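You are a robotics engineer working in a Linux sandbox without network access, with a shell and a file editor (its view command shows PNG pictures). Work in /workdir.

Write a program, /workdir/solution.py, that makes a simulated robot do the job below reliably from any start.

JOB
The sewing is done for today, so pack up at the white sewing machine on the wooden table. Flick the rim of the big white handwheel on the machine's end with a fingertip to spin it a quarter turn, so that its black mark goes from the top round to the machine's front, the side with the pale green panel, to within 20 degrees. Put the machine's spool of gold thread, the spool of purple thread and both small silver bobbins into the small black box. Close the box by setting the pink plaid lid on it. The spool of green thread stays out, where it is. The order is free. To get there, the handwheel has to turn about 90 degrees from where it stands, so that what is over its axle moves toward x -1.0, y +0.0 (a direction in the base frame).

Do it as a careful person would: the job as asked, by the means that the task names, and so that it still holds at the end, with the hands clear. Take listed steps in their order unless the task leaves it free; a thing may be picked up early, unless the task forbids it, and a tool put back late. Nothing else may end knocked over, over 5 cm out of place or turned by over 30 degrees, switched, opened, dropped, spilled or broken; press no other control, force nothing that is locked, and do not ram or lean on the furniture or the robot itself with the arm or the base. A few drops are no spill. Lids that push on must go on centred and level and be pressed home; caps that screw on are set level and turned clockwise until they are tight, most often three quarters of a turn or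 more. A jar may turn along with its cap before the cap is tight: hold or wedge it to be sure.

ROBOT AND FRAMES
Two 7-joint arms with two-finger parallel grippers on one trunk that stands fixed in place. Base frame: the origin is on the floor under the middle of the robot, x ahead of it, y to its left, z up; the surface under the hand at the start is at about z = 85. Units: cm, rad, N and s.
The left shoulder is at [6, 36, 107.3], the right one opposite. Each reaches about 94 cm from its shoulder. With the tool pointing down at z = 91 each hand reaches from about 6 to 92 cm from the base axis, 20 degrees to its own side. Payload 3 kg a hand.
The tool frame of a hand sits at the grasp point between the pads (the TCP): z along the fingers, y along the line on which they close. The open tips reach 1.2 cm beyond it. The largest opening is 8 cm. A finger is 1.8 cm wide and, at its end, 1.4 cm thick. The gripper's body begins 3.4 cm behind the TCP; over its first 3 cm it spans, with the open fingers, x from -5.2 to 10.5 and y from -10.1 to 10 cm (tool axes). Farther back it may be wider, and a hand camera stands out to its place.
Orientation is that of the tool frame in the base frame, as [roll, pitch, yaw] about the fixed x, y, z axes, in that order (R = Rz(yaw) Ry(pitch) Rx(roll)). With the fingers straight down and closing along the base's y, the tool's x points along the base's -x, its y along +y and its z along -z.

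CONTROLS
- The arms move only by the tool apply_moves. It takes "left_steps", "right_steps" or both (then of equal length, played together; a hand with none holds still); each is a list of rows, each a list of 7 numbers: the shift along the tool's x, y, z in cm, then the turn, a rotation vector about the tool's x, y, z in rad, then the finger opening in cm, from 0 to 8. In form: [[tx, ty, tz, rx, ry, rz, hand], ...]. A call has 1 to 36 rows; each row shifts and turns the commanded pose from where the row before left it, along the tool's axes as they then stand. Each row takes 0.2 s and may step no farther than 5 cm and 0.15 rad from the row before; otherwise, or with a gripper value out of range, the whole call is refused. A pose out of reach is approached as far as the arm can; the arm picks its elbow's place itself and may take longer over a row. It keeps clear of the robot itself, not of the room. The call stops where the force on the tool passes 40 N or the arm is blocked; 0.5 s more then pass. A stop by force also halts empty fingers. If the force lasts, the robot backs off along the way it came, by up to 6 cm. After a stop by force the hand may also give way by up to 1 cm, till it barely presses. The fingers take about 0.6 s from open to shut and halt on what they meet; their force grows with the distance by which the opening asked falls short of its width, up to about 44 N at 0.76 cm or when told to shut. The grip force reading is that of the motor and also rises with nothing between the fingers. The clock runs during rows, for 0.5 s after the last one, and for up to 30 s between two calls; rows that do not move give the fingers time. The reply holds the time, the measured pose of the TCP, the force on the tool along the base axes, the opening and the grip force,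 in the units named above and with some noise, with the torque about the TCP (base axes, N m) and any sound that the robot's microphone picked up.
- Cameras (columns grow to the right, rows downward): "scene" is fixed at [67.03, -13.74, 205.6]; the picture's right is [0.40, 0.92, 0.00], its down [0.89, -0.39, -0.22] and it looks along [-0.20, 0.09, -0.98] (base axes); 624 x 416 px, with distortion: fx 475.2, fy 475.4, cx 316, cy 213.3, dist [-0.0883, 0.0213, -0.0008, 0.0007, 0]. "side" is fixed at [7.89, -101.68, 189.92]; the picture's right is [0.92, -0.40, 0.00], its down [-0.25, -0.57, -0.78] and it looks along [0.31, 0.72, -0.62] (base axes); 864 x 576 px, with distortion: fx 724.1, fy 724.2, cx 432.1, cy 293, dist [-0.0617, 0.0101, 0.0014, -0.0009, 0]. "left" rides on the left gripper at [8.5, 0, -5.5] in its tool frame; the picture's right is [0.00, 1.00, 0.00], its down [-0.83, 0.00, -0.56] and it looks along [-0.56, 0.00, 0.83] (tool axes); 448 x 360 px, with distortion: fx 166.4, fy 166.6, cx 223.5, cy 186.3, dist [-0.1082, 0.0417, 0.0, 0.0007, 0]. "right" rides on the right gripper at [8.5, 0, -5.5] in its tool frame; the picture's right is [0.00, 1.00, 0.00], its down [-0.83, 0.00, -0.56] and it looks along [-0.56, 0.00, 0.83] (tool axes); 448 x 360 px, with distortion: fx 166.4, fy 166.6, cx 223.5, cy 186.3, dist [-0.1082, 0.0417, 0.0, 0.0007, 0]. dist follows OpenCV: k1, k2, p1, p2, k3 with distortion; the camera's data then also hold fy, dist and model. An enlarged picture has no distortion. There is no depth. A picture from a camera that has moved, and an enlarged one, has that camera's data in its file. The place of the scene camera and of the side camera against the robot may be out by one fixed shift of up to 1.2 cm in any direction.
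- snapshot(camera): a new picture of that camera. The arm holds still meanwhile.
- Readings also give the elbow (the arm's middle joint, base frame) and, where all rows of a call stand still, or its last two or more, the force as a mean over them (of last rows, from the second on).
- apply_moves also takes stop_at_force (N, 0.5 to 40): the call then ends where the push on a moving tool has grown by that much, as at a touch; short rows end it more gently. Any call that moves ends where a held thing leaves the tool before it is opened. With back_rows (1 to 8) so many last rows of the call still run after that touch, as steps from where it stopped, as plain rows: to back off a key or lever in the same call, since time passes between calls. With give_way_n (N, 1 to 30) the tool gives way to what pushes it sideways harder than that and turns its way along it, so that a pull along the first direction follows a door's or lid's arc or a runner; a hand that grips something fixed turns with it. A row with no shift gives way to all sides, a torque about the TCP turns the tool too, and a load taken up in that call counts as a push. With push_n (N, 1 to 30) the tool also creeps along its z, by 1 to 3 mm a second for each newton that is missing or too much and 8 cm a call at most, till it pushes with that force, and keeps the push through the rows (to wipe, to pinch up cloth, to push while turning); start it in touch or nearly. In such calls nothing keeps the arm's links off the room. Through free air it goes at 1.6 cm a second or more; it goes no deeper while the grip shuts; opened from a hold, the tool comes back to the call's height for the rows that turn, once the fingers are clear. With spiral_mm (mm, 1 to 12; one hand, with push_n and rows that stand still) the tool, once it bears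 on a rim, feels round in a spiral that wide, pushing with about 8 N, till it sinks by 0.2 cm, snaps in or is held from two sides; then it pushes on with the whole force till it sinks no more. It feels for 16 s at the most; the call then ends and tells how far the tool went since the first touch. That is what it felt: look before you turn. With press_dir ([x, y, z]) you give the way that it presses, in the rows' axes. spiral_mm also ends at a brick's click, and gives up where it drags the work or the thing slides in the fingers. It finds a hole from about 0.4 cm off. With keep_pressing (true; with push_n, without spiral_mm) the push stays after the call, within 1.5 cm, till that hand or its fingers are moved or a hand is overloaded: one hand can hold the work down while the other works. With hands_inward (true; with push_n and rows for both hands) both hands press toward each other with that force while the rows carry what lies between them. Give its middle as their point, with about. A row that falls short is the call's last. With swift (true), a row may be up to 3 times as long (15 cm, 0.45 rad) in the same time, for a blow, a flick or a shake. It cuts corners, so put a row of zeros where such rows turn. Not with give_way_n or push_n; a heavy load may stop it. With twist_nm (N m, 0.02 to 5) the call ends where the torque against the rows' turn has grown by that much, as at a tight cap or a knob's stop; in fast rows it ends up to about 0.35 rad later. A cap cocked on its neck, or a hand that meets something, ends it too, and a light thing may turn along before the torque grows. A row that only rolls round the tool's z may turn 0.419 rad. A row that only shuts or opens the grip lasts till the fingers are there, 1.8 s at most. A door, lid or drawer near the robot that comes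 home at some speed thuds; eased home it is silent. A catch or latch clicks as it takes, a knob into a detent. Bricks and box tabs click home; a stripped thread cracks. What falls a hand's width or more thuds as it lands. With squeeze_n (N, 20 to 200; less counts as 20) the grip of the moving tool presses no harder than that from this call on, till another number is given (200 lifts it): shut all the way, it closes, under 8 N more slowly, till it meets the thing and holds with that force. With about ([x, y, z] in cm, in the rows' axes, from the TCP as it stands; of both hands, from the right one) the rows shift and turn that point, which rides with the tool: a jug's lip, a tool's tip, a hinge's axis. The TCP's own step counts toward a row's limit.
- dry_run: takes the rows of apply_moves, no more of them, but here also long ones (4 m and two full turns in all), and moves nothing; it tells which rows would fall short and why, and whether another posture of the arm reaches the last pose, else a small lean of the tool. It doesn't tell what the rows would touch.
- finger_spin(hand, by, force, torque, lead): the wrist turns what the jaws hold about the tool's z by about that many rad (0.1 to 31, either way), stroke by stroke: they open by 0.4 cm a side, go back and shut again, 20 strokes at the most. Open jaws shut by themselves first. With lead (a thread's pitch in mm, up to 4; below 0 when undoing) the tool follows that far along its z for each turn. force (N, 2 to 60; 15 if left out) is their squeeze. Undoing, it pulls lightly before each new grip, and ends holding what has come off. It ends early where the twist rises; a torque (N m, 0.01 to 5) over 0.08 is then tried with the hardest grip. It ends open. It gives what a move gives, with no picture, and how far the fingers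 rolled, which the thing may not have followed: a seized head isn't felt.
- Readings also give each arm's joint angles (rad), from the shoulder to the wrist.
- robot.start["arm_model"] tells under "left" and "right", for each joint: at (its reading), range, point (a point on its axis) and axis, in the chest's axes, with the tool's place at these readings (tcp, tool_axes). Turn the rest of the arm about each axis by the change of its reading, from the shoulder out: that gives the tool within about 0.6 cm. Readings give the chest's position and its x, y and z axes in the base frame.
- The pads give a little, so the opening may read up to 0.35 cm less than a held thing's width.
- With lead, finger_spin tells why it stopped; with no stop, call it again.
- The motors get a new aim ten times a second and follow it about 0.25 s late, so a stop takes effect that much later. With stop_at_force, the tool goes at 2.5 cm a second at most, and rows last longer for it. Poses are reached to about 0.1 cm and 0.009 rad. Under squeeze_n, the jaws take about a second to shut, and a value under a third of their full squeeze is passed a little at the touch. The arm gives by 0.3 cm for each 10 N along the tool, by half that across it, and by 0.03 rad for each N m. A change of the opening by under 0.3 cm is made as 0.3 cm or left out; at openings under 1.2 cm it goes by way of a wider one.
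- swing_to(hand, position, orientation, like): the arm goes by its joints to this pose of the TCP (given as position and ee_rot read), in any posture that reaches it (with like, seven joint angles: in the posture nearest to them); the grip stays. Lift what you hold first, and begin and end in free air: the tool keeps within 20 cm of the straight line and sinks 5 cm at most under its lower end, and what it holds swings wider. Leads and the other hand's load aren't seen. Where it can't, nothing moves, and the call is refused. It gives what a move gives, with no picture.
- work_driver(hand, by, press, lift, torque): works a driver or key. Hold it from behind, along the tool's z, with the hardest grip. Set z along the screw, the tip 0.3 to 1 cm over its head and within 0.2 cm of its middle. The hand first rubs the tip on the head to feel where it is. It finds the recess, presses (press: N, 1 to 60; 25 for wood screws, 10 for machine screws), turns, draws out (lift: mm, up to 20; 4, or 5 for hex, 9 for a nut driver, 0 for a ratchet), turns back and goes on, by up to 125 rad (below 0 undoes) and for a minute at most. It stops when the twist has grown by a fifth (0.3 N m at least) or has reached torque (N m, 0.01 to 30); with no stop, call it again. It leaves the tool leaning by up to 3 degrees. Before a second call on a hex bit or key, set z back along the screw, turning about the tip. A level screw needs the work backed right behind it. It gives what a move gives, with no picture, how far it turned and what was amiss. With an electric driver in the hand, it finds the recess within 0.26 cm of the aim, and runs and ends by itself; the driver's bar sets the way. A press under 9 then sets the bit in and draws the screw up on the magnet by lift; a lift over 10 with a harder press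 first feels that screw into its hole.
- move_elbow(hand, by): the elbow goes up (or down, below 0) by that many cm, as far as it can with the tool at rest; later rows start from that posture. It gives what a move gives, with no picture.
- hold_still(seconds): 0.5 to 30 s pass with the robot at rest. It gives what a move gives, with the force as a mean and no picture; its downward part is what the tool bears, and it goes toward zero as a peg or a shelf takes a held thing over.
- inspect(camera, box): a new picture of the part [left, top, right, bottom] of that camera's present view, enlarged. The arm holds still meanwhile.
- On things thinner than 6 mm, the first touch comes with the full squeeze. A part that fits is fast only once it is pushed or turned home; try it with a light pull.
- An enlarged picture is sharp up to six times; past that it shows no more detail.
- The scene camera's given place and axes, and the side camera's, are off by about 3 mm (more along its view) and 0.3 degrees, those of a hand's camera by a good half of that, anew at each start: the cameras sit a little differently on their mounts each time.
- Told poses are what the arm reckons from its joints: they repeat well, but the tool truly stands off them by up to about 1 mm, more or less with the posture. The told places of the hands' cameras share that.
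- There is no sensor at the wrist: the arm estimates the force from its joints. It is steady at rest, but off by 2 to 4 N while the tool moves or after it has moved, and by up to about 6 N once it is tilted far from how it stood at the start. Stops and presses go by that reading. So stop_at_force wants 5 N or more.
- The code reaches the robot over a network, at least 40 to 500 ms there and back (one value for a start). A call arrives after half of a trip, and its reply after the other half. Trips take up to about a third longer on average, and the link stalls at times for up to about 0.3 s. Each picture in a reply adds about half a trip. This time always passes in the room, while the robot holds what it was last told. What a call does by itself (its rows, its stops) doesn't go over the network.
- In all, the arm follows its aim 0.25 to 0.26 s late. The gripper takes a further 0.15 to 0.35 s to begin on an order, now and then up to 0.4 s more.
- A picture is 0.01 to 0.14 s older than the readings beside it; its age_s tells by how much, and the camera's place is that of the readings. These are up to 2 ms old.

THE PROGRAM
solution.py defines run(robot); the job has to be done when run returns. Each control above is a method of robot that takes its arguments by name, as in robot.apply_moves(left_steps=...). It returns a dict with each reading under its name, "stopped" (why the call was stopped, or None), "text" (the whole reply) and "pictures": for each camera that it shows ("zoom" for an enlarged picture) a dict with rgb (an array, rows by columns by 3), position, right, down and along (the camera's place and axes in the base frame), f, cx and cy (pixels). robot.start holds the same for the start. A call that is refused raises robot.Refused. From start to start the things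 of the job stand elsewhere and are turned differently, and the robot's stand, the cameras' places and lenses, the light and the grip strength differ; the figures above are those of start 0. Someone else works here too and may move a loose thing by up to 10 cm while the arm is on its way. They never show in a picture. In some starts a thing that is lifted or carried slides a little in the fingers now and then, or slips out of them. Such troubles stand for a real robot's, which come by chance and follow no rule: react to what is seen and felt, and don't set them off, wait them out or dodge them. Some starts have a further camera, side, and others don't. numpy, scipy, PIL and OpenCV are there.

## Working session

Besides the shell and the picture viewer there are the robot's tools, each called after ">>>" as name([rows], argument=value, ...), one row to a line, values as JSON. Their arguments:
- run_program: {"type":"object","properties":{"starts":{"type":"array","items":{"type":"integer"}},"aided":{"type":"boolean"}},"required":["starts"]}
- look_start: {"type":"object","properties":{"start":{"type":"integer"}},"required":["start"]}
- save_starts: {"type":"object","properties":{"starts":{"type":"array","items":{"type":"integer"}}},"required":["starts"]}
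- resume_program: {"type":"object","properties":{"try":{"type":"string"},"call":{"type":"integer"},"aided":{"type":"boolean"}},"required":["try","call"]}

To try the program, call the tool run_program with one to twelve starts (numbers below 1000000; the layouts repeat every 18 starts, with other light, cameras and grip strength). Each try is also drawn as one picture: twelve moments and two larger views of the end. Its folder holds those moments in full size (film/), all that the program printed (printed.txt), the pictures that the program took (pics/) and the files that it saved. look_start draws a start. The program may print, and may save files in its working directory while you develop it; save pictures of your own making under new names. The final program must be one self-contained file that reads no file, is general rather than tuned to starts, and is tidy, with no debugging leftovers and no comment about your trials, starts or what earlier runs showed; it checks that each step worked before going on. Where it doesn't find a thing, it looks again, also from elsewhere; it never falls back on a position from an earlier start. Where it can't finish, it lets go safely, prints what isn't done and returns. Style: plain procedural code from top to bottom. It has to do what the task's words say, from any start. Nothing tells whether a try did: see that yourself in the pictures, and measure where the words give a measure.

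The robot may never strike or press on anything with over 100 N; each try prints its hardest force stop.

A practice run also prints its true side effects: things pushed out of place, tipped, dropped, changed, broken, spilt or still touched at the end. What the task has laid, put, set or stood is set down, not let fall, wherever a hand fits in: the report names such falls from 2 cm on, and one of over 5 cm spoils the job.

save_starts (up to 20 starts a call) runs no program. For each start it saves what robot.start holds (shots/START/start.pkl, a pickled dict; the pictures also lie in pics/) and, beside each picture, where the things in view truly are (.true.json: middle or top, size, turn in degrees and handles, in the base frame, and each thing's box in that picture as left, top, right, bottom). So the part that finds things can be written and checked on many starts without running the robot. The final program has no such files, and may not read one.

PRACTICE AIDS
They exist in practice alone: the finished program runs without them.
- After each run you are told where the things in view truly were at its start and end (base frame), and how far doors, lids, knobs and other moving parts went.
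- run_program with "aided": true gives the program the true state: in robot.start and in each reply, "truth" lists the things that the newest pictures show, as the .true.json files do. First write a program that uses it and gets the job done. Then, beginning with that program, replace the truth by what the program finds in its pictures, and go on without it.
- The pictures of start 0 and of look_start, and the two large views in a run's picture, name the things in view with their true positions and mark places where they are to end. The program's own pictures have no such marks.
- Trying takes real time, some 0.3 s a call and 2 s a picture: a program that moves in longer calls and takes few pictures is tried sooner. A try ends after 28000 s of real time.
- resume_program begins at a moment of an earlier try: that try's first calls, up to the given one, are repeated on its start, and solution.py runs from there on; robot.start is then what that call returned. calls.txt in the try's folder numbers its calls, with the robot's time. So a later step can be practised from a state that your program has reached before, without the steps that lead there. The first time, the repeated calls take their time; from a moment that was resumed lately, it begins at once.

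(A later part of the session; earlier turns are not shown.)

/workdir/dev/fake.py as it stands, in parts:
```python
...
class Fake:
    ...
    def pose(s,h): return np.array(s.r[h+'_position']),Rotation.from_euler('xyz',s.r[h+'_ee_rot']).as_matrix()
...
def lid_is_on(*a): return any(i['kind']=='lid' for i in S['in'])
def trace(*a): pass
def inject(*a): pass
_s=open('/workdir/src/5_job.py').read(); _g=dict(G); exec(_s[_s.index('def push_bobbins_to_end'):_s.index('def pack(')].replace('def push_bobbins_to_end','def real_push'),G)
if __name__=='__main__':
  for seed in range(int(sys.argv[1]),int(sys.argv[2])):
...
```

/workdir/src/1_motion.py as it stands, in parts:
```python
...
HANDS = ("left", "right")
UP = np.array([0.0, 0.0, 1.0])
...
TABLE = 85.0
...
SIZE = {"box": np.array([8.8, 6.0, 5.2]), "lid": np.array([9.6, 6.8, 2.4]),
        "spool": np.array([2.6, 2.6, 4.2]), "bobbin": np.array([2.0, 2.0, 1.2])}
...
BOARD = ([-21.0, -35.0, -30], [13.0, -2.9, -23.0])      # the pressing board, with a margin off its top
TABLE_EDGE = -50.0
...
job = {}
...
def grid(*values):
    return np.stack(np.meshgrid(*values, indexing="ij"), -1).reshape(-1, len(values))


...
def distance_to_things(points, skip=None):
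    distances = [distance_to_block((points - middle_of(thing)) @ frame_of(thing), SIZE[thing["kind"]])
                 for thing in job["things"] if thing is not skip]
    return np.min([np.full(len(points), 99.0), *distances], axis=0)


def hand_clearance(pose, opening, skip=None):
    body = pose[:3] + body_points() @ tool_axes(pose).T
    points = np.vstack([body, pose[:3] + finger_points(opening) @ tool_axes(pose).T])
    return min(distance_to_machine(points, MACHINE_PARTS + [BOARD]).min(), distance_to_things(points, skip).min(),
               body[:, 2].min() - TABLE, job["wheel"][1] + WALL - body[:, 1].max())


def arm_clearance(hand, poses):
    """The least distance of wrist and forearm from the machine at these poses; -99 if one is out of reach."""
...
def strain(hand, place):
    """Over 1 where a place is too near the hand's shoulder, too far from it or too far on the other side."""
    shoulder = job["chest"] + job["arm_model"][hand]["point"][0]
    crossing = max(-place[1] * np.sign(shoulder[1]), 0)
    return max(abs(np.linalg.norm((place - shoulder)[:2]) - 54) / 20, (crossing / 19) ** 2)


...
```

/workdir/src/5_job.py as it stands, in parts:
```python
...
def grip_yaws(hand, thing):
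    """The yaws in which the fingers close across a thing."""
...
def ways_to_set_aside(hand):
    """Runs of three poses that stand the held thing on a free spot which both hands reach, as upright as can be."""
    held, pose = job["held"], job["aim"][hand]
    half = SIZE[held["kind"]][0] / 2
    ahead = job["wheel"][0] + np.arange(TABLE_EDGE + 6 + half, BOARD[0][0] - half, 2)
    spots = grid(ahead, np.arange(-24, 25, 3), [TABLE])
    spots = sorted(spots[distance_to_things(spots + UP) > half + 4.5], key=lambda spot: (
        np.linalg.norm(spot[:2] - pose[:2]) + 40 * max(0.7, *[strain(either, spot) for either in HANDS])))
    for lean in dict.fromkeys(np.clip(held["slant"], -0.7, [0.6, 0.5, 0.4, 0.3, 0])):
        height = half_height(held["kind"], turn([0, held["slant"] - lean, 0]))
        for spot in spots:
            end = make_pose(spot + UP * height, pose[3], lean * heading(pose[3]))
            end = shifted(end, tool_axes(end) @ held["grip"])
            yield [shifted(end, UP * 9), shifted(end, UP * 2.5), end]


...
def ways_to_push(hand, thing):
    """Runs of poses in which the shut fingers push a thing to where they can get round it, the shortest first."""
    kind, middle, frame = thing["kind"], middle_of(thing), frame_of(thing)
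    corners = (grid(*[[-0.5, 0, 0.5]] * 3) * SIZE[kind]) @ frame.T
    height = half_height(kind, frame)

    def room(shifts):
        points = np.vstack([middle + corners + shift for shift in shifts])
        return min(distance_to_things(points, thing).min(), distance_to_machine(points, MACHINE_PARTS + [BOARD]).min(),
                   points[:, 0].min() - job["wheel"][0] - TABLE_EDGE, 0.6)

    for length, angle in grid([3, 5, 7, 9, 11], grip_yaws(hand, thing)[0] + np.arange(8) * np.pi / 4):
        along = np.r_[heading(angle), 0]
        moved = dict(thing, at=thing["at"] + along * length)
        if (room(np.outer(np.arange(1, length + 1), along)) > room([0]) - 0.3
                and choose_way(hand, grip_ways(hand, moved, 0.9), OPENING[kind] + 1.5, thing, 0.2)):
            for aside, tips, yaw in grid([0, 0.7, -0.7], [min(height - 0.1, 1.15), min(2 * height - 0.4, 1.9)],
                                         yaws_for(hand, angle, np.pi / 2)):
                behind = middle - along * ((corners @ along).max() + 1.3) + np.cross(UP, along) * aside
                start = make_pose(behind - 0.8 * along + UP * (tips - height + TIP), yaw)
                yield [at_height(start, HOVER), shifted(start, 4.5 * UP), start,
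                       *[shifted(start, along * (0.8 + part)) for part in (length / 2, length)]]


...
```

```bash
cd /workdir; cat src/1_motion.py
```

```text
"""Pack up at the sewing machine: flick the handwheel, box the spools and bobbins, put the lid on.

Lengths are in cm and angles in rad. A pose of a hand is [x, y, z, yaw, lean_x, lean_y]: the fingers
point down, turned by yaw (0: the camera is on the robot's side), and the fingertips then lean
along the lean vector. A thing has the place of its foot, a yaw and a lean in the same way.
Everything is found with the two hand cameras.
"""
import cv2
import numpy as np
from scipy import ndimage, optimize
from scipy.spatial.transform import Rotation

HANDS = ("left", "right")
UP = np.array([0.0, 0.0, 1.0])
FLIP = np.diag([-1.0, 1.0, -1.0])       # from upright axes to those of a tool that points down
TABLE = 85.0
TIP = 1.2                       # the fingertips' reach beyond the TCP
HOVER = 99.0                    # TCP height for looking and for travel over the table

SIZE = {"box": np.array([8.8, 6.0, 5.2]), "lid": np.array([9.6, 6.8, 2.4]),
        "spool": np.array([2.6, 2.6, 4.2]), "bobbin": np.array([2.0, 2.0, 1.2])}
RIM = TABLE + SIZE["box"][2]
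BOX_FLOOR = TABLE + 0.4
BOX_INSIDE = np.array([4.1, 2.7])
SEATED_LID = RIM + 0.6 - SIZE["lid"][2]
HANG = {"bobbin": 1.4, "spool": 4.1, "lid": 2.3}        # from the TCP down to the foot of a held thing
OPENING = {"bobbin": 3.4, "spool": 4.0, "lid": 8.0}     # of the fingers round a thing that they are to grip
LEANS = [0, 0.2, -0.2, 0.3, -0.35, 0.42, 0.48, -0.55, -0.7]
SQUARE = 0.12                   # the most that the fingers may slant against a thing that goes into the box
SURVEY_POSES = [(38, 18, 138, 0, 0, 0), (50, 24, 134, 0, -0.3, 0), (34, 12, 126, 0, 0, 0)]

# The machine's front faces -x. Its parts are given from the middle of the handwheel.
WHEEL_RADIUS, WHEEL_HALF_WIDTH, WHEEL_HEIGHT = 3.5, 0.9, 24.0
SPOOL_PIN = np.array([2.5, 8.1, 5.5])
MACHINE_PARTS = [([-9.4, 1.0, -24], [7.6, 40.2, 5.5]),          # the body
                 ([-9.9, 2.0, -20], [-9.4, 14.2, 2.0]),         # the panel with the power key
                 ([-12.4, 7.3, -4.5], [-9.4, 12.3, 1.0]),       # the stitch dial
                 ([-11.3, 26.0, -11], [-9.4, 38.0, 3.0]),       # the controls on the head
                 ([1.8, 12.5, 5.5], [3.2, 31.0, 9.4]),          # the carrying handle
                 ([-3.4, 4.7, 5.5], [-2.6, 5.5, 6.6]),          # the bobbin winder
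                 ([-3.5, -0.9, -3.5], [3.5, 1.0, 3.5])]         # the handwheel
BOARD = ([-21.0, -35.0, -30], [13.0, -2.9, -23.0])      # the pressing board, with a margin off its top
TABLE_EDGE = -50.0
WALL, ELBOW_LIMIT = 55.0, 48.0      # how far to the left of the wheel the hand and the elbow may go

# A finger's half width and thickness at distances from its tip.
FINGER_FROM_TIP = [0.0, 1.0, 1.8, 2.5, 3.3, 4.6]
FINGER_THICKNESS = [1.36, 1.36, 1.42, 1.85, 2.43, 2.43]
FINGER_HALF_WIDTH = [0.92, 0.92, 0.92, 0.95, 1.03, 1.03]

STEPS = {"wheel": "the handwheel's quarter turn", "bobbin": "both bobbins into the box",
         "spool": "the gold and the purple spool into the box", "lid": "the lid onto the box"}

job = {}


# ---------------------------------------------------------------- geometry

def turn(vector):
    return Rotation.from_rotvec(np.array(vector, float)).as_matrix()


def wrap(angle, period=2 * np.pi):
    return (angle + period / 2) % period - period / 2


def heading(angle):
    return np.array([np.cos(angle), np.sin(angle)])


def make_pose(position, yaw=0.0, lean=(0.0, 0.0)):
    return np.array([*position, yaw, *lean], float)


def shifted(pose, shift):
    return pose + np.r_[shift, 0, 0, 0]


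def at_height(pose, z):
    return shifted(pose, UP * (z - pose[2]))


def lean_axes(lean):
    return turn([lean[1], -lean[0], 0])


def tool_axes(pose):
    return lean_axes(pose[4:]) @ turn(UP * pose[3]) @ FLIP


def pose_of(position, axes, near):
    """The pose with these tool axes, its yaw counted on from one near it."""
    along = axes[:, 2]
    lean = heading(np.arctan2(along[1], along[0])) * np.arctan2(np.hypot(*along[:2]), -along[2])
    level = lean_axes(lean).T @ axes
    return make_pose(position, near + wrap(np.arctan2(-level[1, 0], -level[0, 0]) - near), lean)


def make_thing(kind, place, frame, score=0.0):
    pose = pose_of(place, frame @ FLIP, 0.0)
    return {"kind": kind, "at": pose[:3], "yaw": pose[3], "lean": pose[4:], "score": score, "thread": None}


def frame_of(thing):
    return lean_axes(thing["lean"]) @ turn(UP * thing["yaw"])


def middle_of(thing):
    return thing["at"] + frame_of(thing)[:, 2] * SIZE[thing["kind"]][2] / 2


def tilt_of(frame):
    return np.arctan2(np.hypot(*frame[:2, 2]), abs(frame[2, 2]))


def half_height(kind, frame):
    """How high the middle of a thing with these axes is over its lowest point."""
    along, across, up = np.abs(frame[2]) * SIZE[kind] / 2
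    return up + (along + across if kind == "lid" else np.hypot(along, across))


def is_tipped(thing):
    return np.linalg.norm(thing["lean"]) > SQUARE


def on_machine(thing):
    return thing["at"][2] > TABLE + 20


def grid(*values):
    return np.stack(np.meshgrid(*values, indexing="ij"), -1).reshape(-1, len(values))


# ---------------------------------------------------------------- moving the hands

def measured(hand):
    axes = Rotation.from_euler("xyz", job["reply"][hand + "_ee_rot"]).as_matrix()
    return pose_of(job["reply"][hand + "_position"], axes, job["aim"][hand][3])


def steps_through(hand, goals, step, step_angle=0.13):
    """The poses from where the hand is through the goals, no more than a step apart."""
    poses = [job["aim"][hand]]
    for goal in goals:
        change = goal - poses[-1]
        steps = max(np.linalg.norm(change[:3]) / step, (abs(change[3]) + np.linalg.norm(change[4:])) / step_angle)
        poses += list(np.linspace(poses[-1], goal, max(1, int(np.ceil(steps))) + 1)[1:])
    return poses


def move(hand, *goals, step=4.0, **options):
    """Take the hand in straight lines through the poses. True if it got there without a stop."""
    poses, rows = steps_through(hand, goals, step), []
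    for before, after in zip(poses, poses[1:]):
        axes = tool_axes(before)
        twist = Rotation.from_matrix(axes.T @ tool_axes(after)).as_rotvec()
        rows.append([*(axes.T @ (after - before)[:3]).tolist(), *twist.tolist(), job["opening"][hand]])
    for first in range(0, len(rows), 36):
        job["reply"] = job["robot"].apply_moves(**{hand + "_steps": rows[first:first + 36]}, **options)
        job["aim"][hand], job["settled"] = poses[min(first + 36, len(rows))], False
        miss = measured(hand) - job["aim"][hand]
        if job["reply"]["stopped"] or np.linalg.norm(miss[:3]) > 0.6 or np.linalg.norm(miss[3:]) > 0.05:
            job["aim"][hand] = measured(hand)
            if "stop_at_force" not in options: print("   MOVE FAILED", hand, job["reply"]["time"], miss[:3].round(1), goals[-1].round(1), "elbow", job["reply"][hand + "_elbow"], (job["reply"]["stopped"] or "")[28:80])  #DEV
            return False
        job["aim"][hand] = job["aim"][hand] + 0.3 * miss
    return True


def feel_toward(hand, goal, force=7.0):
    """Move slowly and stop at a touch. True if nothing was touched."""
    return move(hand, goal, step=0.5, stop_at_force=force)


def rise(hand, z=HOVER):
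    return move(hand, at_height(job["aim"][hand], max(z, job["aim"][hand][2])))


def set_fingers(hand, opening, squeeze=20):
    """Drive the fingers to an opening and return the width that they reach."""
    job["opening"][hand] = float(opening)
    rows = [[0, 0, 0, 0, 0, 0, float(opening)]]
    job["reply"] = job["robot"].apply_moves(**{hand + "_steps": rows}, squeeze_n=squeeze)
    return grip_width(hand)


def grip_width(hand):
    return job["reply"][hand + "_grip_width"]


# ---------------------------------------------------------------- reach and clearance

def arm_frames(hand, joints):
    """The TCP, the tool's axes, and a point on and the direction of each joint's axis."""
    model = job["arm_model"][hand]
    rotation, shift, points, axes = np.eye(3), job["chest"].copy(), [], []
    for point, axis, angle in zip(model["point"], model["axis"], np.subtract(joints, model["at"])):
        points.append(rotation @ point + shift)
        axes.append(rotation @ axis)
        joint = turn(axes[-1] * angle)
        rotation, shift = joint @ rotation, joint @ (shift - points[-1]) + points[-1]
    return (rotation @ model["tcp"] + shift, rotation @ np.transpose(model["tool_axes"]),
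            np.array(points), np.array(axes))


def solve_arm(hand, pose, joints):
    """Joint angles near the given ones that reach the pose, or None."""
    low, high = np.transpose(job["arm_model"][hand]["range"])
    low, high = low + [0.1, 0.1, 0.1, 0.65, 0.1, 0.1, 0.1], high - 0.1
    joints, goal_axes = np.array(joints, float), tool_axes(pose)
    for _ in range(40):
        tcp, axes, points, directions = arm_frames(hand, joints)
        error = np.r_[(pose[:3] - tcp) / 30, Rotation.from_matrix(goal_axes @ axes.T).as_rotvec()]
        if np.linalg.norm(error) < 0.004:
            return joints if low[6] + 0.05 < joints[6] < high[6] - 0.05 else None
        jacobian = np.vstack([np.cross(directions, tcp - points).T / 30, directions.T])
        weighted = np.array([1, 1, 1, 1, 1, 1, 6.0])[:, None] * jacobian.T
        change = weighted @ np.linalg.solve(jacobian @ weighted + 0.002 * np.eye(6), error)
        joints = np.clip(joints + change * min(1, 0.4 / np.abs(change).max()), low, high)
    return None


def finger_points(opening):
    """Points on the two fingers, in the tool frame."""
    return np.array([[x * half, side * (opening / 2 + out * thick), TIP - depth]
                     for depth, thick, half in zip(FINGER_FROM_TIP, FINGER_THICKNESS, FINGER_HALF_WIDTH)
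                     for x in (-1, 0, 1) for side in (-1, 1) for out in (0, 1)])


def body_points():
    """Points on the gripper's body, its two cameras and the wrist, in the tool frame."""
    return np.vstack([grid(np.linspace(-2.6, 2.6, 4), np.linspace(-10.2, 10.2, 15), [-3.4]),
                      grid([-3.3, 3.3], np.linspace(-10.3, 10.3, 11), [-6, -9.5]),
                      grid([-5.2, -4], np.linspace(-4.6, 4.6, 7), [-3.4, -6, -9]),
                      grid([7, 8.8, 10.5], [-2.2, 0, 2.2], [-4.0]), grid([11.4], [-2.2, 0, 2.2], [-6.2, -8.5]),
                      grid([-3.9, 0, 3.9], [-3.9, 0, 3.9], [-12, -16, -20])])


def distance_to_block(points, size):
    """The distance of points from a block round the origin; below 0 inside it."""
    outside = np.abs(points) - np.divide(size, 2)
    return np.linalg.norm(np.maximum(outside, 0), axis=1) + np.minimum(outside.max(axis=1), 0)


def distance_to_machine(points, parts=MACHINE_PARTS):
    return np.min([distance_to_block(points - job["wheel"] - np.add(low, high) / 2, np.subtract(high, low))
                   for low, high in parts], axis=0)


def distance_to_things(points, skip=None):
    distances = [distance_to_block((points - middle_of(thing)) @ frame_of(thing), SIZE[thing["kind"]])
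                 for thing in job["things"] if thing is not skip]
    return np.min([np.full(len(points), 99.0), *distances], axis=0)


def hand_clearance(pose, opening, skip=None):
    body = pose[:3] + body_points() @ tool_axes(pose).T
    points = np.vstack([body, pose[:3] + finger_points(opening) @ tool_axes(pose).T])
    return min(distance_to_machine(points, MACHINE_PARTS + [BOARD]).min(), distance_to_things(points, skip).min(),
               body[:, 2].min() - TABLE, job["wheel"][1] + WALL - body[:, 1].max())


def arm_clearance(hand, poses):
    """The least distance of wrist and forearm from the machine at these poses; -99 if one is out of reach."""
    joints, yaw, least = np.array(job["reply"][hand + "_joint angles"]), job["aim"][hand][3], 99.0
    for pose in poses:
        joints[6] += pose[3] - yaw
        joints, yaw = solve_arm(hand, pose, joints), pose[3]
        if joints is None:
            return -99.0
        _, axes, points, _ = arm_frames(hand, joints)
        forearm, wrist = np.linspace(points[3], points[4], 6), points[6] - np.outer([6, 12, 17], axes[:, 2])
        least = min(least, distance_to_machine(forearm).min() - 6.5, distance_to_machine(wrist).min() - 4.7)
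    return least


def path_clearance(hand, goals, opening):
    poses = steps_through(hand, goals, 5.0, 0.3)[1:]
    return min(arm_clearance(hand, poses), *[hand_clearance(pose, opening) for pose in poses])


def routes(start, goal):
    """Ways from one pose to another: low ones first, then higher, then those that keep back from the machine."""
    for back, height in grid([0, 6], [min(max(start[2], goal[2]), 108), 122, 129]):
        first, last = [shifted(end, [-back * (end[0] > job["wheel"][0] - 26 and end[2] < 112), 0, 0])
                       for end in (start, goal)]
        lifted, above = at_height(first, max(start[2], height)), at_height(last, max(goal[2], height))
        middle = [min(job["wheel"][0] - 29, 48), np.clip((start[1] + goal[1]) / 2, -20, 15), height]
        for way in ([], [np.r_[above[:3], start[3:]]], [np.r_[lifted[:3], goal[3:]]],
                    [np.r_[middle, start[3:]], np.r_[middle, goal[3:]]]):
            poses = [start, first, lifted, *way, above, last, goal]
            yield [after for before, after in zip(poses, poses[1:]) if np.abs(after - before).max() > 0.02] or [goal]


def plan_travel(hand, goal):
    """The poses of a clear way to the goal, or None."""
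    start, opening = job["aim"][hand], job["opening"][hand]
    needed = min(2.0, hand_clearance(start, opening) - 0.2, hand_clearance(goal, opening) - 0.2)
    best, best_clearance = None, min(0.5, needed)
    for poses in routes(start, goal):
        clearance = path_clearance(hand, poses, opening)
        if clearance >= needed:
            return poses
        if clearance > best_clearance:
            best, best_clearance = poses, clearance
    return best


def follow(hand, way):
    """Go along a way in stages, lifting the elbow whenever it swings out toward the wall. True if it got there."""
    poses = steps_through(hand, way, 3.9, 0.125)[1:]
    while poses:
        room = job["wheel"][1] + ELBOW_LIMIT - job["reply"][hand + "_elbow"][1]
        if room < 5:
            job["reply"] = job["robot"].move_elbow(hand=hand, by=12)
            if room < 1: print("   elbow", round(room, 1), "->", round(job["wheel"][1] + ELBOW_LIMIT - job["reply"][hand + "_elbow"][1], 1), job["reply"]["stopped"] or "")  #DEV
        count = max(3, int(room / 1.4))
        if not move(hand, *poses[:count]):
            return False
        poses = poses[count:]
    return True


def swing(hand, goal, like):
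    """Take the hand to a pose by its joints, so that the arm ends in a posture like the given one."""
    orientation = Rotation.from_matrix(tool_axes(goal)).as_euler("xyz")
    try:
        job["reply"] = job["robot"].swing_to(hand=hand, position=goal[:3].tolist(), orientation=orientation.tolist(),
                                             like=np.array(like).tolist())
    except job["robot"].Refused:
        print("   SWING REFUSED")  #DEV
        return
    job["aim"][hand], job["settled"] = goal, False
    job["aim"][hand] = measured(hand)


def untwist(hand):
    """Undo a twist of the upper arm, with the hand in free air, since it would swing the elbow out to the wall."""
    twist, high = job["reply"][hand + "_joint angles"][2], at_height(job["aim"][hand], max(job["aim"][hand][2], 106))
    if abs(twist) > 0.8 and hand_clearance(high, 8.0) > 7 and move(hand, high):
        swing(hand, high, job["reply"][hand + "_joint angles"] + twist * np.array([1, 0, -1, 0, 0, 0, 0]))
        print("   untwist", hand, twist, "->", job["reply"][hand + "_joint angles"][2], job["reply"]["time"], job["reply"]["stopped"] or "")  #DEV


def park_pose(hand):
    return make_pose([38, 36 if hand == "left" else -40, 142])


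def park(hand):
    """Take the hand up to its own side. If the arm sticks on the way, it swings there in its first posture."""
    untwist(hand)
    goal = park_pose(hand)
    way = plan_travel(hand, goal)
    if way is not None:
        follow(hand, way)
    if np.linalg.norm(job["aim"][hand][:3] - goal[:3]) > 4:
        print("   SWING", hand, job["aim"][hand].round(1), way is None)  #DEV
        rise(hand, 106)
        swing(hand, goal, job["first posture"][hand])


def travel(hand, goal):
    """Go to a pose by a clear way, with the other hand out of the way. True if it got there."""
    other = HANDS[hand == "left"]
    if np.linalg.norm(job["aim"][other][:3] - park_pose(other)[:3]) > 4:
        park(other)
    untwist(hand)
    parked = False
    for _ in range(4):
        way = plan_travel(hand, goal)
        if way is not None and follow(hand, way):
            return True
        print("   TRAVEL FAILED", hand, goal.round(1), way is None)  #DEV
        if way is None or "left the tool" not in (job["reply"]["stopped"] or ""):
            if parked:
                break
            park(hand)
            parked = True
    return False


def yaws_for(hand, yaw, period):
    """The yaws equal to this one by the period that lie in the wrist's range, nearest first."""
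    low, high = (-4.4, 1.8) if hand == "left" else (-1.8, 4.4)
    yaws = [yaw + count * period for count in range(-40, 41) if low < yaw + count * period < high]
    return sorted(yaws, key=lambda option: abs(option - job["aim"][hand][3]))


def choose_way(hand, options, opening, skip=None, wanted=1.2):
    """Of several runs of poses, the first with the wanted clearance, or else the clearest that is safe."""
    best, best_clearance = None, 0.15
    for poses in options:
        clearance = min(hand_clearance(pose, opening, skip) for pose in poses)
        if clearance > best_clearance:
            clearance = min(clearance, arm_clearance(hand, poses))
        if clearance >= wanted:
            return poses
        if clearance > best_clearance:
            best, best_clearance = poses, clearance + 0.1
    return best


def strain(hand, place):
    """Over 1 where a place is too near the hand's shoulder, too far from it or too far on the other side."""
    shoulder = job["chest"] + job["arm_model"][hand]["point"][0]
    crossing = max(-place[1] * np.sign(shoulder[1]), 0)
    return max(abs(np.linalg.norm((place - shoulder)[:2]) - 54) / 20, (crossing / 19) ** 2)


def hands_for(*places):
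    """The hands, with the one first that reaches these places most easily."""
    return sorted(HANDS, key=lambda hand: max(strain(hand, place) for place in places))
```

```bash
cd /workdir; sed -e 's/^def trace(\*a): pass/def trace(*a): print("   T",a,job["reply"].get("time"),job["aim"][a[1]].round(1))/' dev/fake.py > dev/fake_v.py; timeout 500 python dev/fake_v.py 57 58 v 2>&1 | cut -c1-200 | tail -70
```

```text
57 FAIL 301 14s {'moved lid gap 2.4': 1, 'slip lid  gap 6.7': 1, 'slip lid  gap 2.7': 1} {"T ('gripped": 19, "T ('lifted',": 19, "T ('down',": 4, "T ('set": 13, 'TRAVEL FAILED': 1}
        T ('gripped yaw -2.6 slant 0.00', 'left', 'bobbin') 17 [45.1 -2.3 86.4 -2.6 -0.   0. ]
        T ('lifted', 'left', 'bobbin') 19 [45.1 -2.3 99.  -2.6 -0.   0. ]
        T ('down', 'left', 'bobbin') 23 [37.1 -5.6 87.  -2.7 -0.   0. ]
        T ('gripped yaw 0.5 slant 0.00', 'left', 'bobbin') 33 [51.9  2.4 86.4  0.5 -0.   0. ]
        T ('lifted', 'left', 'bobbin') 35 [51.9  2.4 99.   0.5 -0.   0. ]
        T ('down', 'left', 'bobbin') 39 [34.9 -6.8 87.   0.4 -0.   0. ]
        T ('gripped yaw -1.0 slant 0.00', 'left', 'spool') 50 [27.3 -8.1 89.1 -1.  -0.   0. ]
        T ('lifted', 'left', 'spool') 52 [27.3 -8.1 99.  -1.  -0.   0. ]
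        T ('down', 'left', 'spool') 56 [35.2 -6.6 89.6  0.4  0.  -0. ]
        T ('gripped yaw -0.8 slant 0.30', 'left', 'spool') 66 [ 71.6   5.  118.3  -0.8   0.2  -0.2]
        T ('lifted', 'left', 'spool') 68 [ 71.6   5.  127.3  -0.8   0.2  -0.2]
        T ('set aside', 'left', 'spool') 72 [46.3  6.  88.8 -0.8  0.2 -0.2]
        T ('gripped yaw -0.8 slant 0.00', 'left', 'spool') 79 [46.2  6.  89.1 -0.8 -0.  -0. ]
        T ('lifted', 'left', 'spool') 81 [46.2  6.  99.  -0.8 -0.  -0. ]
        T ('down', 'left', 'spool') 85 [37.5 -6.7 89.6  0.4 -0.  -0. ]
        T ('gripped yaw -0.3 slant 0.00', 'right', 'lid') 99 [25.9 17.2 87.3 -0.3  0.  -0. ]
        T ('lifted', 'right', 'lid') 101 [25.9 17.2 99.  -0.3 -0.  -0. ]
        MOVE FAILED right 103 [-3.   1.3  2.7] [37.8 12.  96.3 -0.3  0.   0. ] elbow [0. 0. 0.] 
        TRAVEL FAILED right [37.8 12.  96.3 -0.3  0.   0. ] False
        T ('gripped yaw -0.3 slant 0.00', 'right', 'lid') 117 [30.1 13.  87.3 -0.3  0.  -0. ]
        T ('lifted', 'right', 'lid') 119 [30.1 13.  99.  -0.3  0.  -0. ]
        MOVE FAILED right 122 [-0.  0.  0.] [36.9 -6.6 94.3  2.  -0.1  0. ] elbow [0. 0. 0.] 
        T ('gripped yaw -1.1 slant 0.00', 'right', 'lid') 137 [ 35.7 -19.6  87.3  -1.1   0.   -0. ]
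        T ('lifted', 'right', 'lid') 139 [ 35.7 -19.6  99.   -1.1   0.   -0. ]
        T ('set aside', 'right', 'lid') 143 [ 35.8 -21.   87.3  -1.1   0.   -0. ]
        T ('gripped yaw -1.1 slant 0.00', 'right', 'lid') 151 [ 35.8 -21.   87.3  -1.1   0.   -0. ]
        T ('lifted', 'right', 'lid') 153 [ 35.8 -21.   99.   -1.1   0.   -0. ]
        T ('set aside', 'right', 'lid') 157 [ 35.8 -21.   87.3  -1.1   0.   -0. ]
        T ('gripped yaw -1.1 slant 0.00', 'right', 'lid') 165 [ 35.8 -21.   87.3  -1.1   0.   -0. ]
        T ('lifted', 'right', 'lid') 167 [ 35.8 -21.   99.   -1.1   0.   -0. ]
        T ('set aside', 'right', 'lid') 171 [ 35.8 -21.   87.3  -1.1   0.   -0. ]
        T ('gripped yaw -1.1 slant 0.00', 'right', 'lid') 179 [ 35.8 -21.   87.3  -1.1   0.   -0. ]
        T ('lifted', 'right', 'lid') 181 [ 35.8 -21.   99.   -1.1   0.   -0. ]
        T ('set aside', 'right', 'lid') 185 [ 35.8 -21.   87.3  -1.1   0.   -0. ]
        T ('gripped yaw -1.1 slant 0.00', 'right', 'lid') 193 [ 35.7 -21.1  87.3  -1.1   0.   -0. ]
        T ('lifted', 'right', 'lid') 195 [ 35.7 -21.1  99.   -1.1   0.   -0. ]
        T ('set aside', 'right', 'lid') 199 [ 35.8 -21.   87.3  -1.1   0.   -0. ]
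        T ('gripped yaw -1.1 slant 0.00', 'right', 'lid') 207 [ 35.9 -21.   87.3  -1.1   0.   -0. ]
        T ('lifted', 'right', 'lid') 209 [ 35.9 -21.   99.   -1.1   0.   -0. ]
        T ('set aside', 'right', 'lid') 213 [ 35.8 -21.   87.3  -1.1   0.   -0. ]
        T ('gripped yaw -1.1 slant 0.00', 'right', 'lid') 221 [ 35.6 -20.9  87.3  -1.1   0.   -0. ]
        T ('lifted', 'right', 'lid') 223 [ 35.6 -20.9  99.   -1.1   0.   -0. ]
        T ('set aside', 'right', 'lid') 227 [ 35.8 -21.   87.3  -1.1   0.   -0. ]
        T ('gripped yaw -1.1 slant 0.00', 'right', 'lid') 235 [ 35.9 -21.1  87.3  -1.1   0.   -0. ]
        T ('lifted', 'right', 'lid') 237 [ 35.9 -21.1  99.   -1.1   0.   -0. ]
        T ('set aside', 'right', 'lid') 241 [ 35.8 -21.   87.3  -1.1   0.   -0. ]
        T ('gripped yaw -1.1 slant 0.00', 'right', 'lid') 249 [ 35.9 -21.1  87.3  -1.1   0.   -0. ]
        T ('lifted', 'right', 'lid') 251 [ 35.9 -21.1  99.   -1.1   0.   -0. ]
        T ('set aside', 'right', 'lid') 255 [ 35.8 -21.   87.3  -1.1   0.   -0. ]
        T ('gripped yaw -1.1 slant 0.00', 'right', 'lid') 263 [ 35.7 -20.9  87.3  -1.1   0.   -0. ]
        T ('lifted', 'right', 'lid') 265 [ 35.7 -20.9  99.   -1.1   0.   -0. ]
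        T ('set aside', 'right', 'lid') 269 [ 35.8 -21.   87.3  -1.1   0.   -0. ]
        T ('gripped yaw -1.1 slant 0.00', 'right', 'lid') 277 [ 35.9 -20.9  87.3  -1.1   0.   -0. ]
        T ('lifted', 'right', 'lid') 279 [ 35.9 -20.9  99.   -1.1   0.   -0. ]
        T ('set aside', 'right', 'lid') 283 [ 35.8 -21.   87.3  -1.1   0.   -0. ]
        T ('gripped yaw -1.1 slant 0.00', 'right', 'lid') 291 [ 35.8 -21.   87.3  -1.1   0.   -0. ]
        T ('lifted', 'right', 'lid') 293 [ 35.8 -21.   99.   -1.1   0.   -0. ]
        T ('set aside', 'right', 'lid') 297 [ 35.8 -21.   87.3  -1.1   0.   -0. ]
     Not done: the lid onto the box.
     W [ 69.   -3.1 109. ] [('box', [36.0, -6.3, 87.6], 2.01, [0.0, 0.0]), ('lid', [35.7, -21.0, 86.2], -1.13, [0.0, 0.0]), ('green', [35.0, -35.1, 87.1], 0.0, [0.0, 0.0])]
```

```bash
cd /workdir; nproc; free -g | head -2; cp -r src dev/src_v034; python - <<'EOF'
p='src/5_job.py'
s=open(p).read()
old='''    half = SIZE[held["kind"]][0] / 2
    ahead = job["wheel"][0] + np.arange(TABLE_EDGE + 6 + half, BOARD[0][0] - half, 2)
    spots = grid(ahead, np.arange(-24, 25, 3), [TABLE])
    spots = sorted(spots[distance_to_things(spots + UP) > half + 4.5], key=lambda spot: (
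        np.linalg.norm(spot[:2] - pose[:2]) + 40 * max(0.7, *[strain(either, spot) for either in HANDS])))
'''
new='''    half = SIZE[held["kind"]][0] / 2

    def cost(spot):
        worst = max(0.7, *[strain(either, spot) for either in HANDS])
        useless = worst > 0.95 or np.linalg.norm((spot - held["at"])[:2]) < 4
        return np.linalg.norm(spot[:2] - pose[:2]) + 40 * worst + 40 * useless

    ahead = job["wheel"][0] + np.arange(TABLE_EDGE + 6 + half, BOARD[0][0] - half, 2)
    spots = grid(ahead, np.arange(-24, 25, 3), [TABLE])
    spots = sorted(spots[distance_to_things(spots + UP) > half + 4.5], key=cost)
'''
assert old in s
s=s.replace(old,new)
old='grip_yaws(hand, thing)[0] + np.arange(8) * np.pi / 4):'
assert old in s
s=s.replace(old,'grip_yaws(hand, thing)[0] + np.arange(16) * np.pi / 8):')
open(p,'w').write(s)
EOF
grep -n '"held"\]' src/*.py | head -20
export OMP_NUM_THREADS=1 OPENBLAS_NUM_THREADS=1
for s in 57 32 55; do timeout 560 python dev/fake.py $s $((s+1)) > v/f_$s.txt 2>&1 & done; wait; cat v/f_57.txt v/f_32.txt v/f_55.txt | cut -c1-260
```

```text
2
               total        used        free      shared  buff/cache   available
Mem:               3           0           3           0           0           3
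src/5_job.py:105:    job["held"] = None
src/5_job.py:155:        job["held"] = dict(thing, hand=hand, slant=slant_of(thing, way[2]),
src/5_job.py:171:    held, pose = job["held"], job["aim"][hand]
src/5_job.py:192:    held, kind = job["held"], job["held"]["kind"]
src/5_job.py:548:    if job["held"]:
src/5_job.py:549:        set_aside(job["held"]["hand"])
57 FAIL 301 35s {'moved lid gap 2.4': 1, 'slip lid  gap 6.7': 1, 'slip lid  gap 2.7': 1} {'TRAVEL FAILED': 1}
        MOVE FAILED right 103 [-3.   1.3  2.7] [37.8 12.  96.3 -0.3  0.   0. ] elbow [0. 0. 0.] 
        TRAVEL FAILED right [37.8 12.  96.3 -0.3  0.   0. ] False
        MOVE FAILED right 122 [-0.  0.  0.] [36.9 -6.6 94.3  2.  -0.1  0. ] elbow [0. 0. 0.] 
     Not done: the lid onto the box.
     W [ 69.   -3.1 109. ] [('box', [36.0, -6.3, 87.6], 2.01, [0.0, 0.0]), ('lid', [35.7, -21.0, 86.2], -1.13, [0.0, 0.0]), ('green', [35.0, -35.1, 87.1], 0.0, [0.0, 0.0])]
32 OK  257 64s {'slip bobbin tipped gap 0.5': 1, 'moved spool gap 3.6': 1, 'slip spool tipped gap 1.3': 1} {}
55 OK  189 51s {'slip spool  gap 2.8': 1, 'moved lid gap 3.8': 1, 'slip lid  gap 2.8': 1} {'TRAVEL FAILED': 1}
```

```bash
cd /workdir; cat src/4_looking.py
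```

```text
# ---------------------------------------------------------------- looking for things

def things_of(kind):
    return [thing for thing in job["things"] if thing["kind"] == kind]


def forget(thing):
    job["things"] = [other for other in job["things"] if other is not thing]


def calibrate(hand):
    """Find how far the hand's camera sits from its told place, by looking at the open fingers. True if seen."""
    picture, outline = look(hand, measured(hand)[:3], 6), OUTLINES["open fingers"]
    pose = measured(hand)
    places = pose[:3] + grid(*[np.arange(-0.75, 0.76, 0.15)] * 3)
    place, axes = best_pose(picture, outline, places, [tool_axes(pose)], 0.1)
    place, axes, score = fit_outline(picture, outline, place, axes, range(3))
    if score > 0.4:
        job["lens"][hand]["mount"] += (pose[:3] - place) @ axes
    print("   calib", hand, job["lens"][hand]["mount"].round(2), round(score, 2))  #DEV
    return score > 0.4


def gold_on_pin(hand):
    """The spool of gold thread as seen on top of the machine from where the hand is, or None."""
    around = np.array([80, 12, TABLE + WHEEL_HEIGHT + SPOOL_PIN[2] + 2])
    for middle in patches(look(hand, around, 34), "gold", around, 32)[:4]:
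        for spool in sightings(look(hand, middle, 6), "spool", middle - 2 * UP, 3):
            if spool["thread"] == "gold":
                return spool
    return None


def find_gold_on_pin():
    """Look for the gold spool on the machine from one high place after another."""
    for hand, place in (("left", [42, 14, 138]), ("right", [42, -8, 138]), ("left", [48, 28, 140])):
        other = HANDS[hand == "left"]
        move(other, at_height(job["aim"][other], max(job["aim"][other][2], 135)), park_pose(other))
        spool = move(hand, make_pose(place, 0, [0.45, 0])) and gold_on_pin(hand)
        if spool:
            return spool
    return None


def search(hands=HANDS):
    """Look over the table from high up, from other places each time, and list the things that stand on it."""
    pose, tiles, known = np.array(SURVEY_POSES[job["searches"] % len(SURVEY_POSES)], float), [], job["things"]
    job["searches"] += 1
    for hand in hands:
        if travel(hand, pose * [1, 1 if hand == "left" else -1, 1, 1, 1, 1]):
            for tile in grid([-39, -19], [-42, -14, 8, 32]):
                if len(hands) == 1 or (tile[1] > 0) == (hand == "left"):
                    middle = np.r_[job["wheel"][:2] + tile, TABLE]
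                    tiles.append((look(hand, middle, 16), middle))
    job["things"] = [thing for thing in known if on_machine(thing)]
    for kind, most, least_score in (("box", 1, 0.35), ("lid", 1, 0.35), ("spool", 3, 0.42), ("bobbin", 2, 0.35)):
        seen = clearest(thing for picture, middle in tiles for thing in sightings(picture, kind, middle, 23)
                        if thing["score"] > least_score and stands_free(thing))
        job["things"] += seen[:most] or [thing for thing in known if thing["kind"] == kind == "box"]
    for spool in things_of("spool"):
        for before in known:
            if np.linalg.norm(before["at"] - spool["at"]) < 1:
                spool["thread"] = spool["thread"] or before["thread"]
    for picture, middle in tiles:
        note_fallen(picture, middle)
    note_specks([(*speck, picture) for picture, middle in tiles for speck in specks(picture, middle + UP, 23)])
    log_search()  #DEV


def note_fallen(picture, around):
    """List the spools and the lid that show only by their colours, as standing until a closer look."""
    for colour, (kind, *_) in COLOURS.items():
        for middle in patches(picture, colour, around + 1.3 * UP, 23):
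            listed = any(colour == thing["thread"] or kind == thing["kind"] == "lid" for thing in job["things"])
            thing = make_thing(kind, middle - 1.3 * UP, np.eye(3))
            if not listed and middle[0] > job["wheel"][0] + TABLE_EDGE and (kind == "lid" or stands_free(thing)):
                job["things"].append(dict(thing, thread=colour if kind == "spool" else None))


def note_specks(seen):
    """List the clearest specks that the first search did not show as bobbins, which may stand on their rims."""
    background = job.setdefault("background", np.array([[0, 0, 0]] + [place for _, place, _ in seen]))
    for crowding, place, picture in sorted(seen, key=lambda speck: -speck[0]):
        sight = picture["position"] - place
        sight = place + np.outer(np.arange(7), sight / sight[2])
        if (crowding > 0.16 and len(things_of("bobbin")) < 2 and TABLE_EDGE < place[0] - job["wheel"][0] < -11
                and np.linalg.norm(background - place, axis=1).min() > 1.3
                and min(distance_to_things(sight).min(), distance_to_machine(sight).min()) > 0.6):
            job["things"].append(make_thing("bobbin", place - UP, np.eye(3)))


def stands_free(thing, skip=None):
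    """False for what is seen in the machine, in the box or on a thing that is known already."""
    place = thing["at"][None] + 0.6 * frame_of(thing)[:, 2]
    return distance_to_things(place, skip)[0] > 0.5 and (on_machine(thing) or distance_to_machine(place)[0] > 0.5)


def close_sightings(picture, thing):
    """What a close look shows of a thing: standing where it was, or else in whatever way it has fallen."""
    kind, middle = thing["kind"], middle_of(thing)
    if on_machine(thing):
        return sightings(picture, kind, thing["at"], 2)
    seen = sightings(picture, kind, np.r_[middle[:2], TABLE], 2)
    guesses = [patch for colour in COLOURS if COLOURS[colour][0] == kind
               for patch in patches(picture, colour, middle, SIZE[kind][0])]
    guesses += [middle] if kind == "bobbin" or is_tipped(thing) else []
    if guesses and not (seen and seen[0]["score"] > 0.5):
        fallen = fallen_sighting(picture, kind, guesses[0])
        same = seen and is_tipped(fallen) and np.linalg.norm(middle_of(fallen) - middle_of(seen[0])) < 1
        if not seen or fallen["score"] > seen[0]["score"] + (-0.05 if same else 0.05):
            seen = [fallen]
    return [other for other in seen if other["score"] > 0.37
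            or (other["score"] > 0.27 and SIZE[kind][0] < 4 and other["thread"] == thing["thread"]
                and np.linalg.norm(middle_of(other) - middle) < 1.5)]


def look_again(hand, thing):
    """Look closely at a thing, or round about if it has moved, and note where it is. True if it is seen."""
    kind, aim = thing["kind"], middle_of(thing) + 0.2 * SIZE[thing["kind"]][2] * UP
    picture = look(hand, aim, SIZE[kind][0] / 2 + 2.5)
    found = close_sightings(picture, thing)
    if found and kind == "box":
        note_contents(picture, dict(found[0], yaw=thing["yaw"] + wrap(found[0]["yaw"] - thing["yaw"], np.pi)))
    if not on_machine(thing) and (not found or (is_tipped(found[0]) and not is_tipped(thing))):
        found = [seen for seen in sightings(look(hand, aim, 14), kind, np.r_[aim[:2], TABLE], 13)
                 if seen["score"] > 0.42 and stands_free(seen, thing) and thing["thread"] in (None, seen["thread"])
                 and not (found and np.linalg.norm(middle_of(seen) - middle_of(found[0])) < 2.5)] + found
    if not found:
        print("   GONE", kind, thing["at"].round(1), job["reply"]["time"])  #DEV
        forget(thing)
        return False
    log_seen(thing, found[0])  #DEV
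    thing.update(found[0], yaw=thing["yaw"] + wrap(found[0]["yaw"] - thing["yaw"], np.pi),
                 thread=found[0]["thread"] or thing["thread"])
    return True


def note_contents(picture, box):
    """List what stands in the box. Bobbins that a spool now hides are kept from the look before."""
    floor, items = box["at"] + UP * (BOX_FLOOR - TABLE), []
    for kind in ("spool", "bobbin"):
        for item in sightings(picture, kind, floor, 3.8):
            place = (item["at"] - floor) @ turn(UP * box["yaw"])
            if (np.abs(place[:2]) < BOX_INSIDE - 0.6).all() and all(
                    np.linalg.norm(place - other["at"]) > 1.6 for other in items):
                items.append({"kind": kind, "at": place})
    spools = [item for item in items if item["kind"] == "spool"]
    if spools and len(items) - len(spools) < packed("bobbin"):
        side = np.sign(np.cos(box["yaw"] - job["contents yaw"]))
        items = spools + [dict(item, at=item["at"] * side) for item in job["contents"] if item["kind"] == "bobbin"]
    job["contents"], job["contents yaw"] = items, box["yaw"]


def packed(kind):
    """How many bobbins or spools the box held at the last look."""
    return sum(item["kind"] == kind for item in job["contents"])


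def in_hand(hand, kind):
    """The foot and the axes of a thing between the fingers, in the tool frame, or None if it is not seen there."""
    pose, (beyond, half) = measured(hand), (0, 7) if kind == "lid" else (1.5, 3.5)
    picture = look(hand, pose[:3] + tool_axes(pose)[:, 2] * beyond, half)
    pose, outline, free, lowest = measured(hand), OUTLINES[kind], (0, 1, 2, 4), -1.6
    if kind == "lid":
        length, width = np.array([4.75, 3.35]) * min(grip_width(hand) / SIZE["lid"][1], 1)
        outline = np.vstack([prism((length, width), 0, 2.35), line([-length, -3, 2.35], [-length, 3, 2.35], 0.15)])
        free, lowest = (0, 1, 2, 4, 5), -0.9
    level = tool_axes(pose) @ FLIP
    shifts = grid(np.arange(-1.6, 1.61, 0.1), [-0.1, 0, 0.1], np.arange(lowest, 0.61, 0.1) - HANG[kind])
    frames = [level @ turn([0, pitch, 0]) for pitch in np.arange(-0.24, 0.25, 0.08)]
    place, frame = best_pose(picture, outline[::2], pose[:3] + shifts @ level.T, frames, 0.08)
    place, frame, score = fit_outline(picture, outline, place, frame, free, (0.08, 0.04, 0.04))
    log_held(hand, kind, place, frame, score)  #DEV
    if score < (0.38 if kind == "lid" else 0.3):
        return None
    return {"at": (place - pose[:3]) @ tool_axes(pose), "axes": tool_axes(pose).T @ frame}


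def box_in_place(hand, box, within=0.3):
    """True if the box's wall on the camera's side is still where it was seen."""
    picture, hand_yaw = look(hand, box["at"] + 3 * UP, 6.5), job["aim"][hand][3]
    yaw = hand_yaw + wrap(box["yaw"] - hand_yaw, np.pi / 2)
    near, side = (4.35, 2.97) if abs(wrap(yaw - box["yaw"], np.pi)) < 0.5 else (2.97, 4.35)
    wall = np.vstack([line([-near, 0.4 - side, 0], [-near, side - 0.4, 0], 0.4)]
                     + [line([-near, end, 0.3], [-near, end, 2.6], 0.3) for end in (-side, side)])
    places = box["at"] + grid(*[np.arange(-within, within + 0.01, 0.1)] * 2, [0])
    log_wall(box, outline_scores(picture, wall, places, turn(UP * yaw)[None], 0.08).max())  #DEV
    return outline_scores(picture, wall, places, turn(UP * yaw)[None], 0.08).max() > 0.28


def lid_is_on(hand, box):
    """True if the lid is seen to sit level and right down on the box."""
    picture, outline = look(hand, box["at"] + 4 * UP, 7.5), OUTLINES["lid"]
    places = box["at"] + grid(*[np.arange(-1.2, 1.21, 0.15)] * 2, SEATED_LID - TABLE + np.arange(0, 2.1, 0.5))
    place, frame = best_pose(picture, outline, places, [frame_of(box)], 0.1)
    place, frame, score = fit_outline(picture, outline, place, frame, range(6), (0.15, 0.08, 0.04))
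    print("   lid on: z %.2f tilt %.3f score %.2f" % (place[2] - SEATED_LID, np.arccos(frame[2, 2]), score), (place - box["at"])[:2].round(1))  #DEV
    return score > 0.42 and abs(place[2] - SEATED_LID) < 0.35 and frame[2, 2] > np.cos(0.07)


def see_wheel():
    """Note where the handwheel is. Gives its mark's angle from the top toward the front, or None."""
    picture, outline = look("right", job["wheel"], 6), OUTLINES["wheel"]
    shifts = grid(np.arange(-1.8, 1.81, 0.15), np.arange(-0.9, 0.91, 0.3), np.arange(-0.6, 0.61, 0.15))
    place, frame = best_pose(picture, outline, job["wheel"] + shifts, [turn([np.pi / 2, 0, 0])], 0.1)
    place, _, score = fit_outline(picture, outline, place, frame, range(3))
    angles = np.radians(np.arange(360))
    spokes = np.c_[-np.sin(angles), np.zeros(360), np.cos(angles)] * np.array([2.3, 2.6, 2.9])[:, None, None]
    value = hsv_at(picture, place + spokes - [0, WHEEL_HALF_WIDTH, 0])[2].mean(axis=0)
    mark = np.exp(1j * angles[value < 0.6 * np.median(value)])
    log_wheel(place, score, mark)  #DEV
    if score < 0.25 or not 2 < len(mark) < 20:
        return None
    job["wheel"] = place
    return np.angle(mark.sum())
```

```bash
cd /workdir; python - <<'EOF'
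s=open('dev/fake_v.py').read()
s=s.replace("if __name__=='__main__':","""_w=ways_to_set_aside
def ways_to_set_aside(hand):
    ways=list(_w(hand))
    if job['held']['kind']=='lid' and not S.get('shown'):
        S['shown']=1
        for w in ways[:30]: print('   W',w[2].round(1),[round(strain(h,np.r_[w[2][:2],85]),2) for h in HANDS],round(min(hand_clearance(p,8.0) for p in w),2),round(arm_clearance(hand,w),1))
        print('   n',len(ways))
    return iter(ways)
if __name__=='__main__':""")
open('dev/fake_w.py','w').write(s)
EOF
timeout 500 python dev/fake_w.py 57 58 v 2>&1 | cut -c1-200 | grep -A45 "MOVE FAILED right 122" | head -60
```

```text
        MOVE FAILED right 122 [-0.  0.  0.] [36.9 -6.6 94.3  2.  -0.1  0. ] elbow [0. 0. 0.] 
        T ('gripped yaw -1.1 slant 0.00', 'right', 'lid') 137 [ 35.7 -19.6  87.3  -1.1   0.   -0. ]
        T ('lifted', 'right', 'lid') 139 [ 35.7 -19.6  99.   -1.1   0.   -0. ]
        T ('set aside', 'right', 'lid') 143 [ 35.8 -21.   87.3  -1.1   0.   -0. ]
        T ('gripped yaw -1.1 slant 0.00', 'right', 'lid') 151 [ 35.8 -21.   87.3  -1.1   0.   -0. ]
        T ('lifted', 'right', 'lid') 153 [ 35.8 -21.   99.   -1.1   0.   -0. ]
        T ('set aside', 'right', 'lid') 157 [ 35.8 -21.   87.3  -1.1   0.   -0. ]
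        T ('gripped yaw -1.1 slant 0.00', 'right', 'lid') 165 [ 35.8 -21.   87.3  -1.1   0.   -0. ]
        T ('lifted', 'right', 'lid') 167 [ 35.8 -21.   99.   -1.1   0.   -0. ]
        T ('set aside', 'right', 'lid') 171 [ 35.8 -21.   87.3  -1.1   0.   -0. ]
        T ('gripped yaw -1.1 slant 0.00', 'right', 'lid') 179 [ 35.8 -21.   87.3  -1.1   0.   -0. ]
        T ('lifted', 'right', 'lid') 181 [ 35.8 -21.   99.   -1.1   0.   -0. ]
        T ('set aside', 'right', 'lid') 185 [ 35.8 -21.   87.3  -1.1   0.   -0. ]
        T ('gripped yaw -1.1 slant 0.00', 'right', 'lid') 193 [ 35.7 -21.1  87.3  -1.1   0.   -0. ]
        T ('lifted', 'right', 'lid') 195 [ 35.7 -21.1  99.   -1.1   0.   -0. ]
        T ('set aside', 'right', 'lid') 199 [ 35.8 -21.   87.3  -1.1   0.   -0. ]
        T ('gripped yaw -1.1 slant 0.00', 'right', 'lid') 207 [ 35.9 -21.   87.3  -1.1   0.   -0. ]
        T ('lifted', 'right', 'lid') 209 [ 35.9 -21.   99.   -1.1   0.   -0. ]
        T ('set aside', 'right', 'lid') 213 [ 35.8 -21.   87.3  -1.1   0.   -0. ]
        T ('gripped yaw -1.1 slant 0.00', 'right', 'lid') 221 [ 35.6 -20.9  87.3  -1.1   0.   -0. ]
        T ('lifted', 'right', 'lid') 223 [ 35.6 -20.9  99.   -1.1   0.   -0. ]
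        T ('set aside', 'right', 'lid') 227 [ 35.8 -21.   87.3  -1.1   0.   -0. ]
        T ('gripped yaw -1.1 slant 0.00', 'right', 'lid') 235 [ 35.9 -21.1  87.3  -1.1   0.   -0. ]
        T ('lifted', 'right', 'lid') 237 [ 35.9 -21.1  99.   -1.1   0.   -0. ]
        T ('set aside', 'right', 'lid') 241 [ 35.8 -21.   87.3  -1.1   0.   -0. ]
        T ('gripped yaw -1.1 slant 0.00', 'right', 'lid') 249 [ 35.9 -21.1  87.3  -1.1   0.   -0. ]
        T ('lifted', 'right', 'lid') 251 [ 35.9 -21.1  99.   -1.1   0.   -0. ]
        T ('set aside', 'right', 'lid') 255 [ 35.8 -21.   87.3  -1.1   0.   -0. ]
        T ('gripped yaw -1.1 slant 0.00', 'right', 'lid') 263 [ 35.7 -20.9  87.3  -1.1   0.   -0. ]
        T ('lifted', 'right', 'lid') 265 [ 35.7 -20.9  99.   -1.1   0.   -0. ]
        T ('set aside', 'right', 'lid') 269 [ 35.8 -21.   87.3  -1.1   0.   -0. ]
        T ('gripped yaw -1.1 slant 0.00', 'right', 'lid') 277 [ 35.9 -20.9  87.3  -1.1   0.   -0. ]
        T ('lifted', 'right', 'lid') 279 [ 35.9 -20.9  99.   -1.1   0.   -0. ]
        T ('set aside', 'right', 'lid') 283 [ 35.8 -21.   87.3  -1.1   0.   -0. ]
        T ('gripped yaw -1.1 slant 0.00', 'right', 'lid') 291 [ 35.8 -21.   87.3  -1.1   0.   -0. ]
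        T ('lifted', 'right', 'lid') 293 [ 35.8 -21.   99.   -1.1   0.   -0. ]
        T ('set aside', 'right', 'lid') 297 [ 35.8 -21.   87.3  -1.1   0.   -0. ]
     Not done: the lid onto the box.
     W [ 69.   -3.1 109. ] [('box', [36.0, -6.3, 87.6], 2.01, [0.0, 0.0]), ('lid', [35.7, -21.0, 86.2], -1.13, [0.0, 0.0]), ('green', [35.0, -35.1, 87.1], 0.0, [0.0, 0.0])]
```

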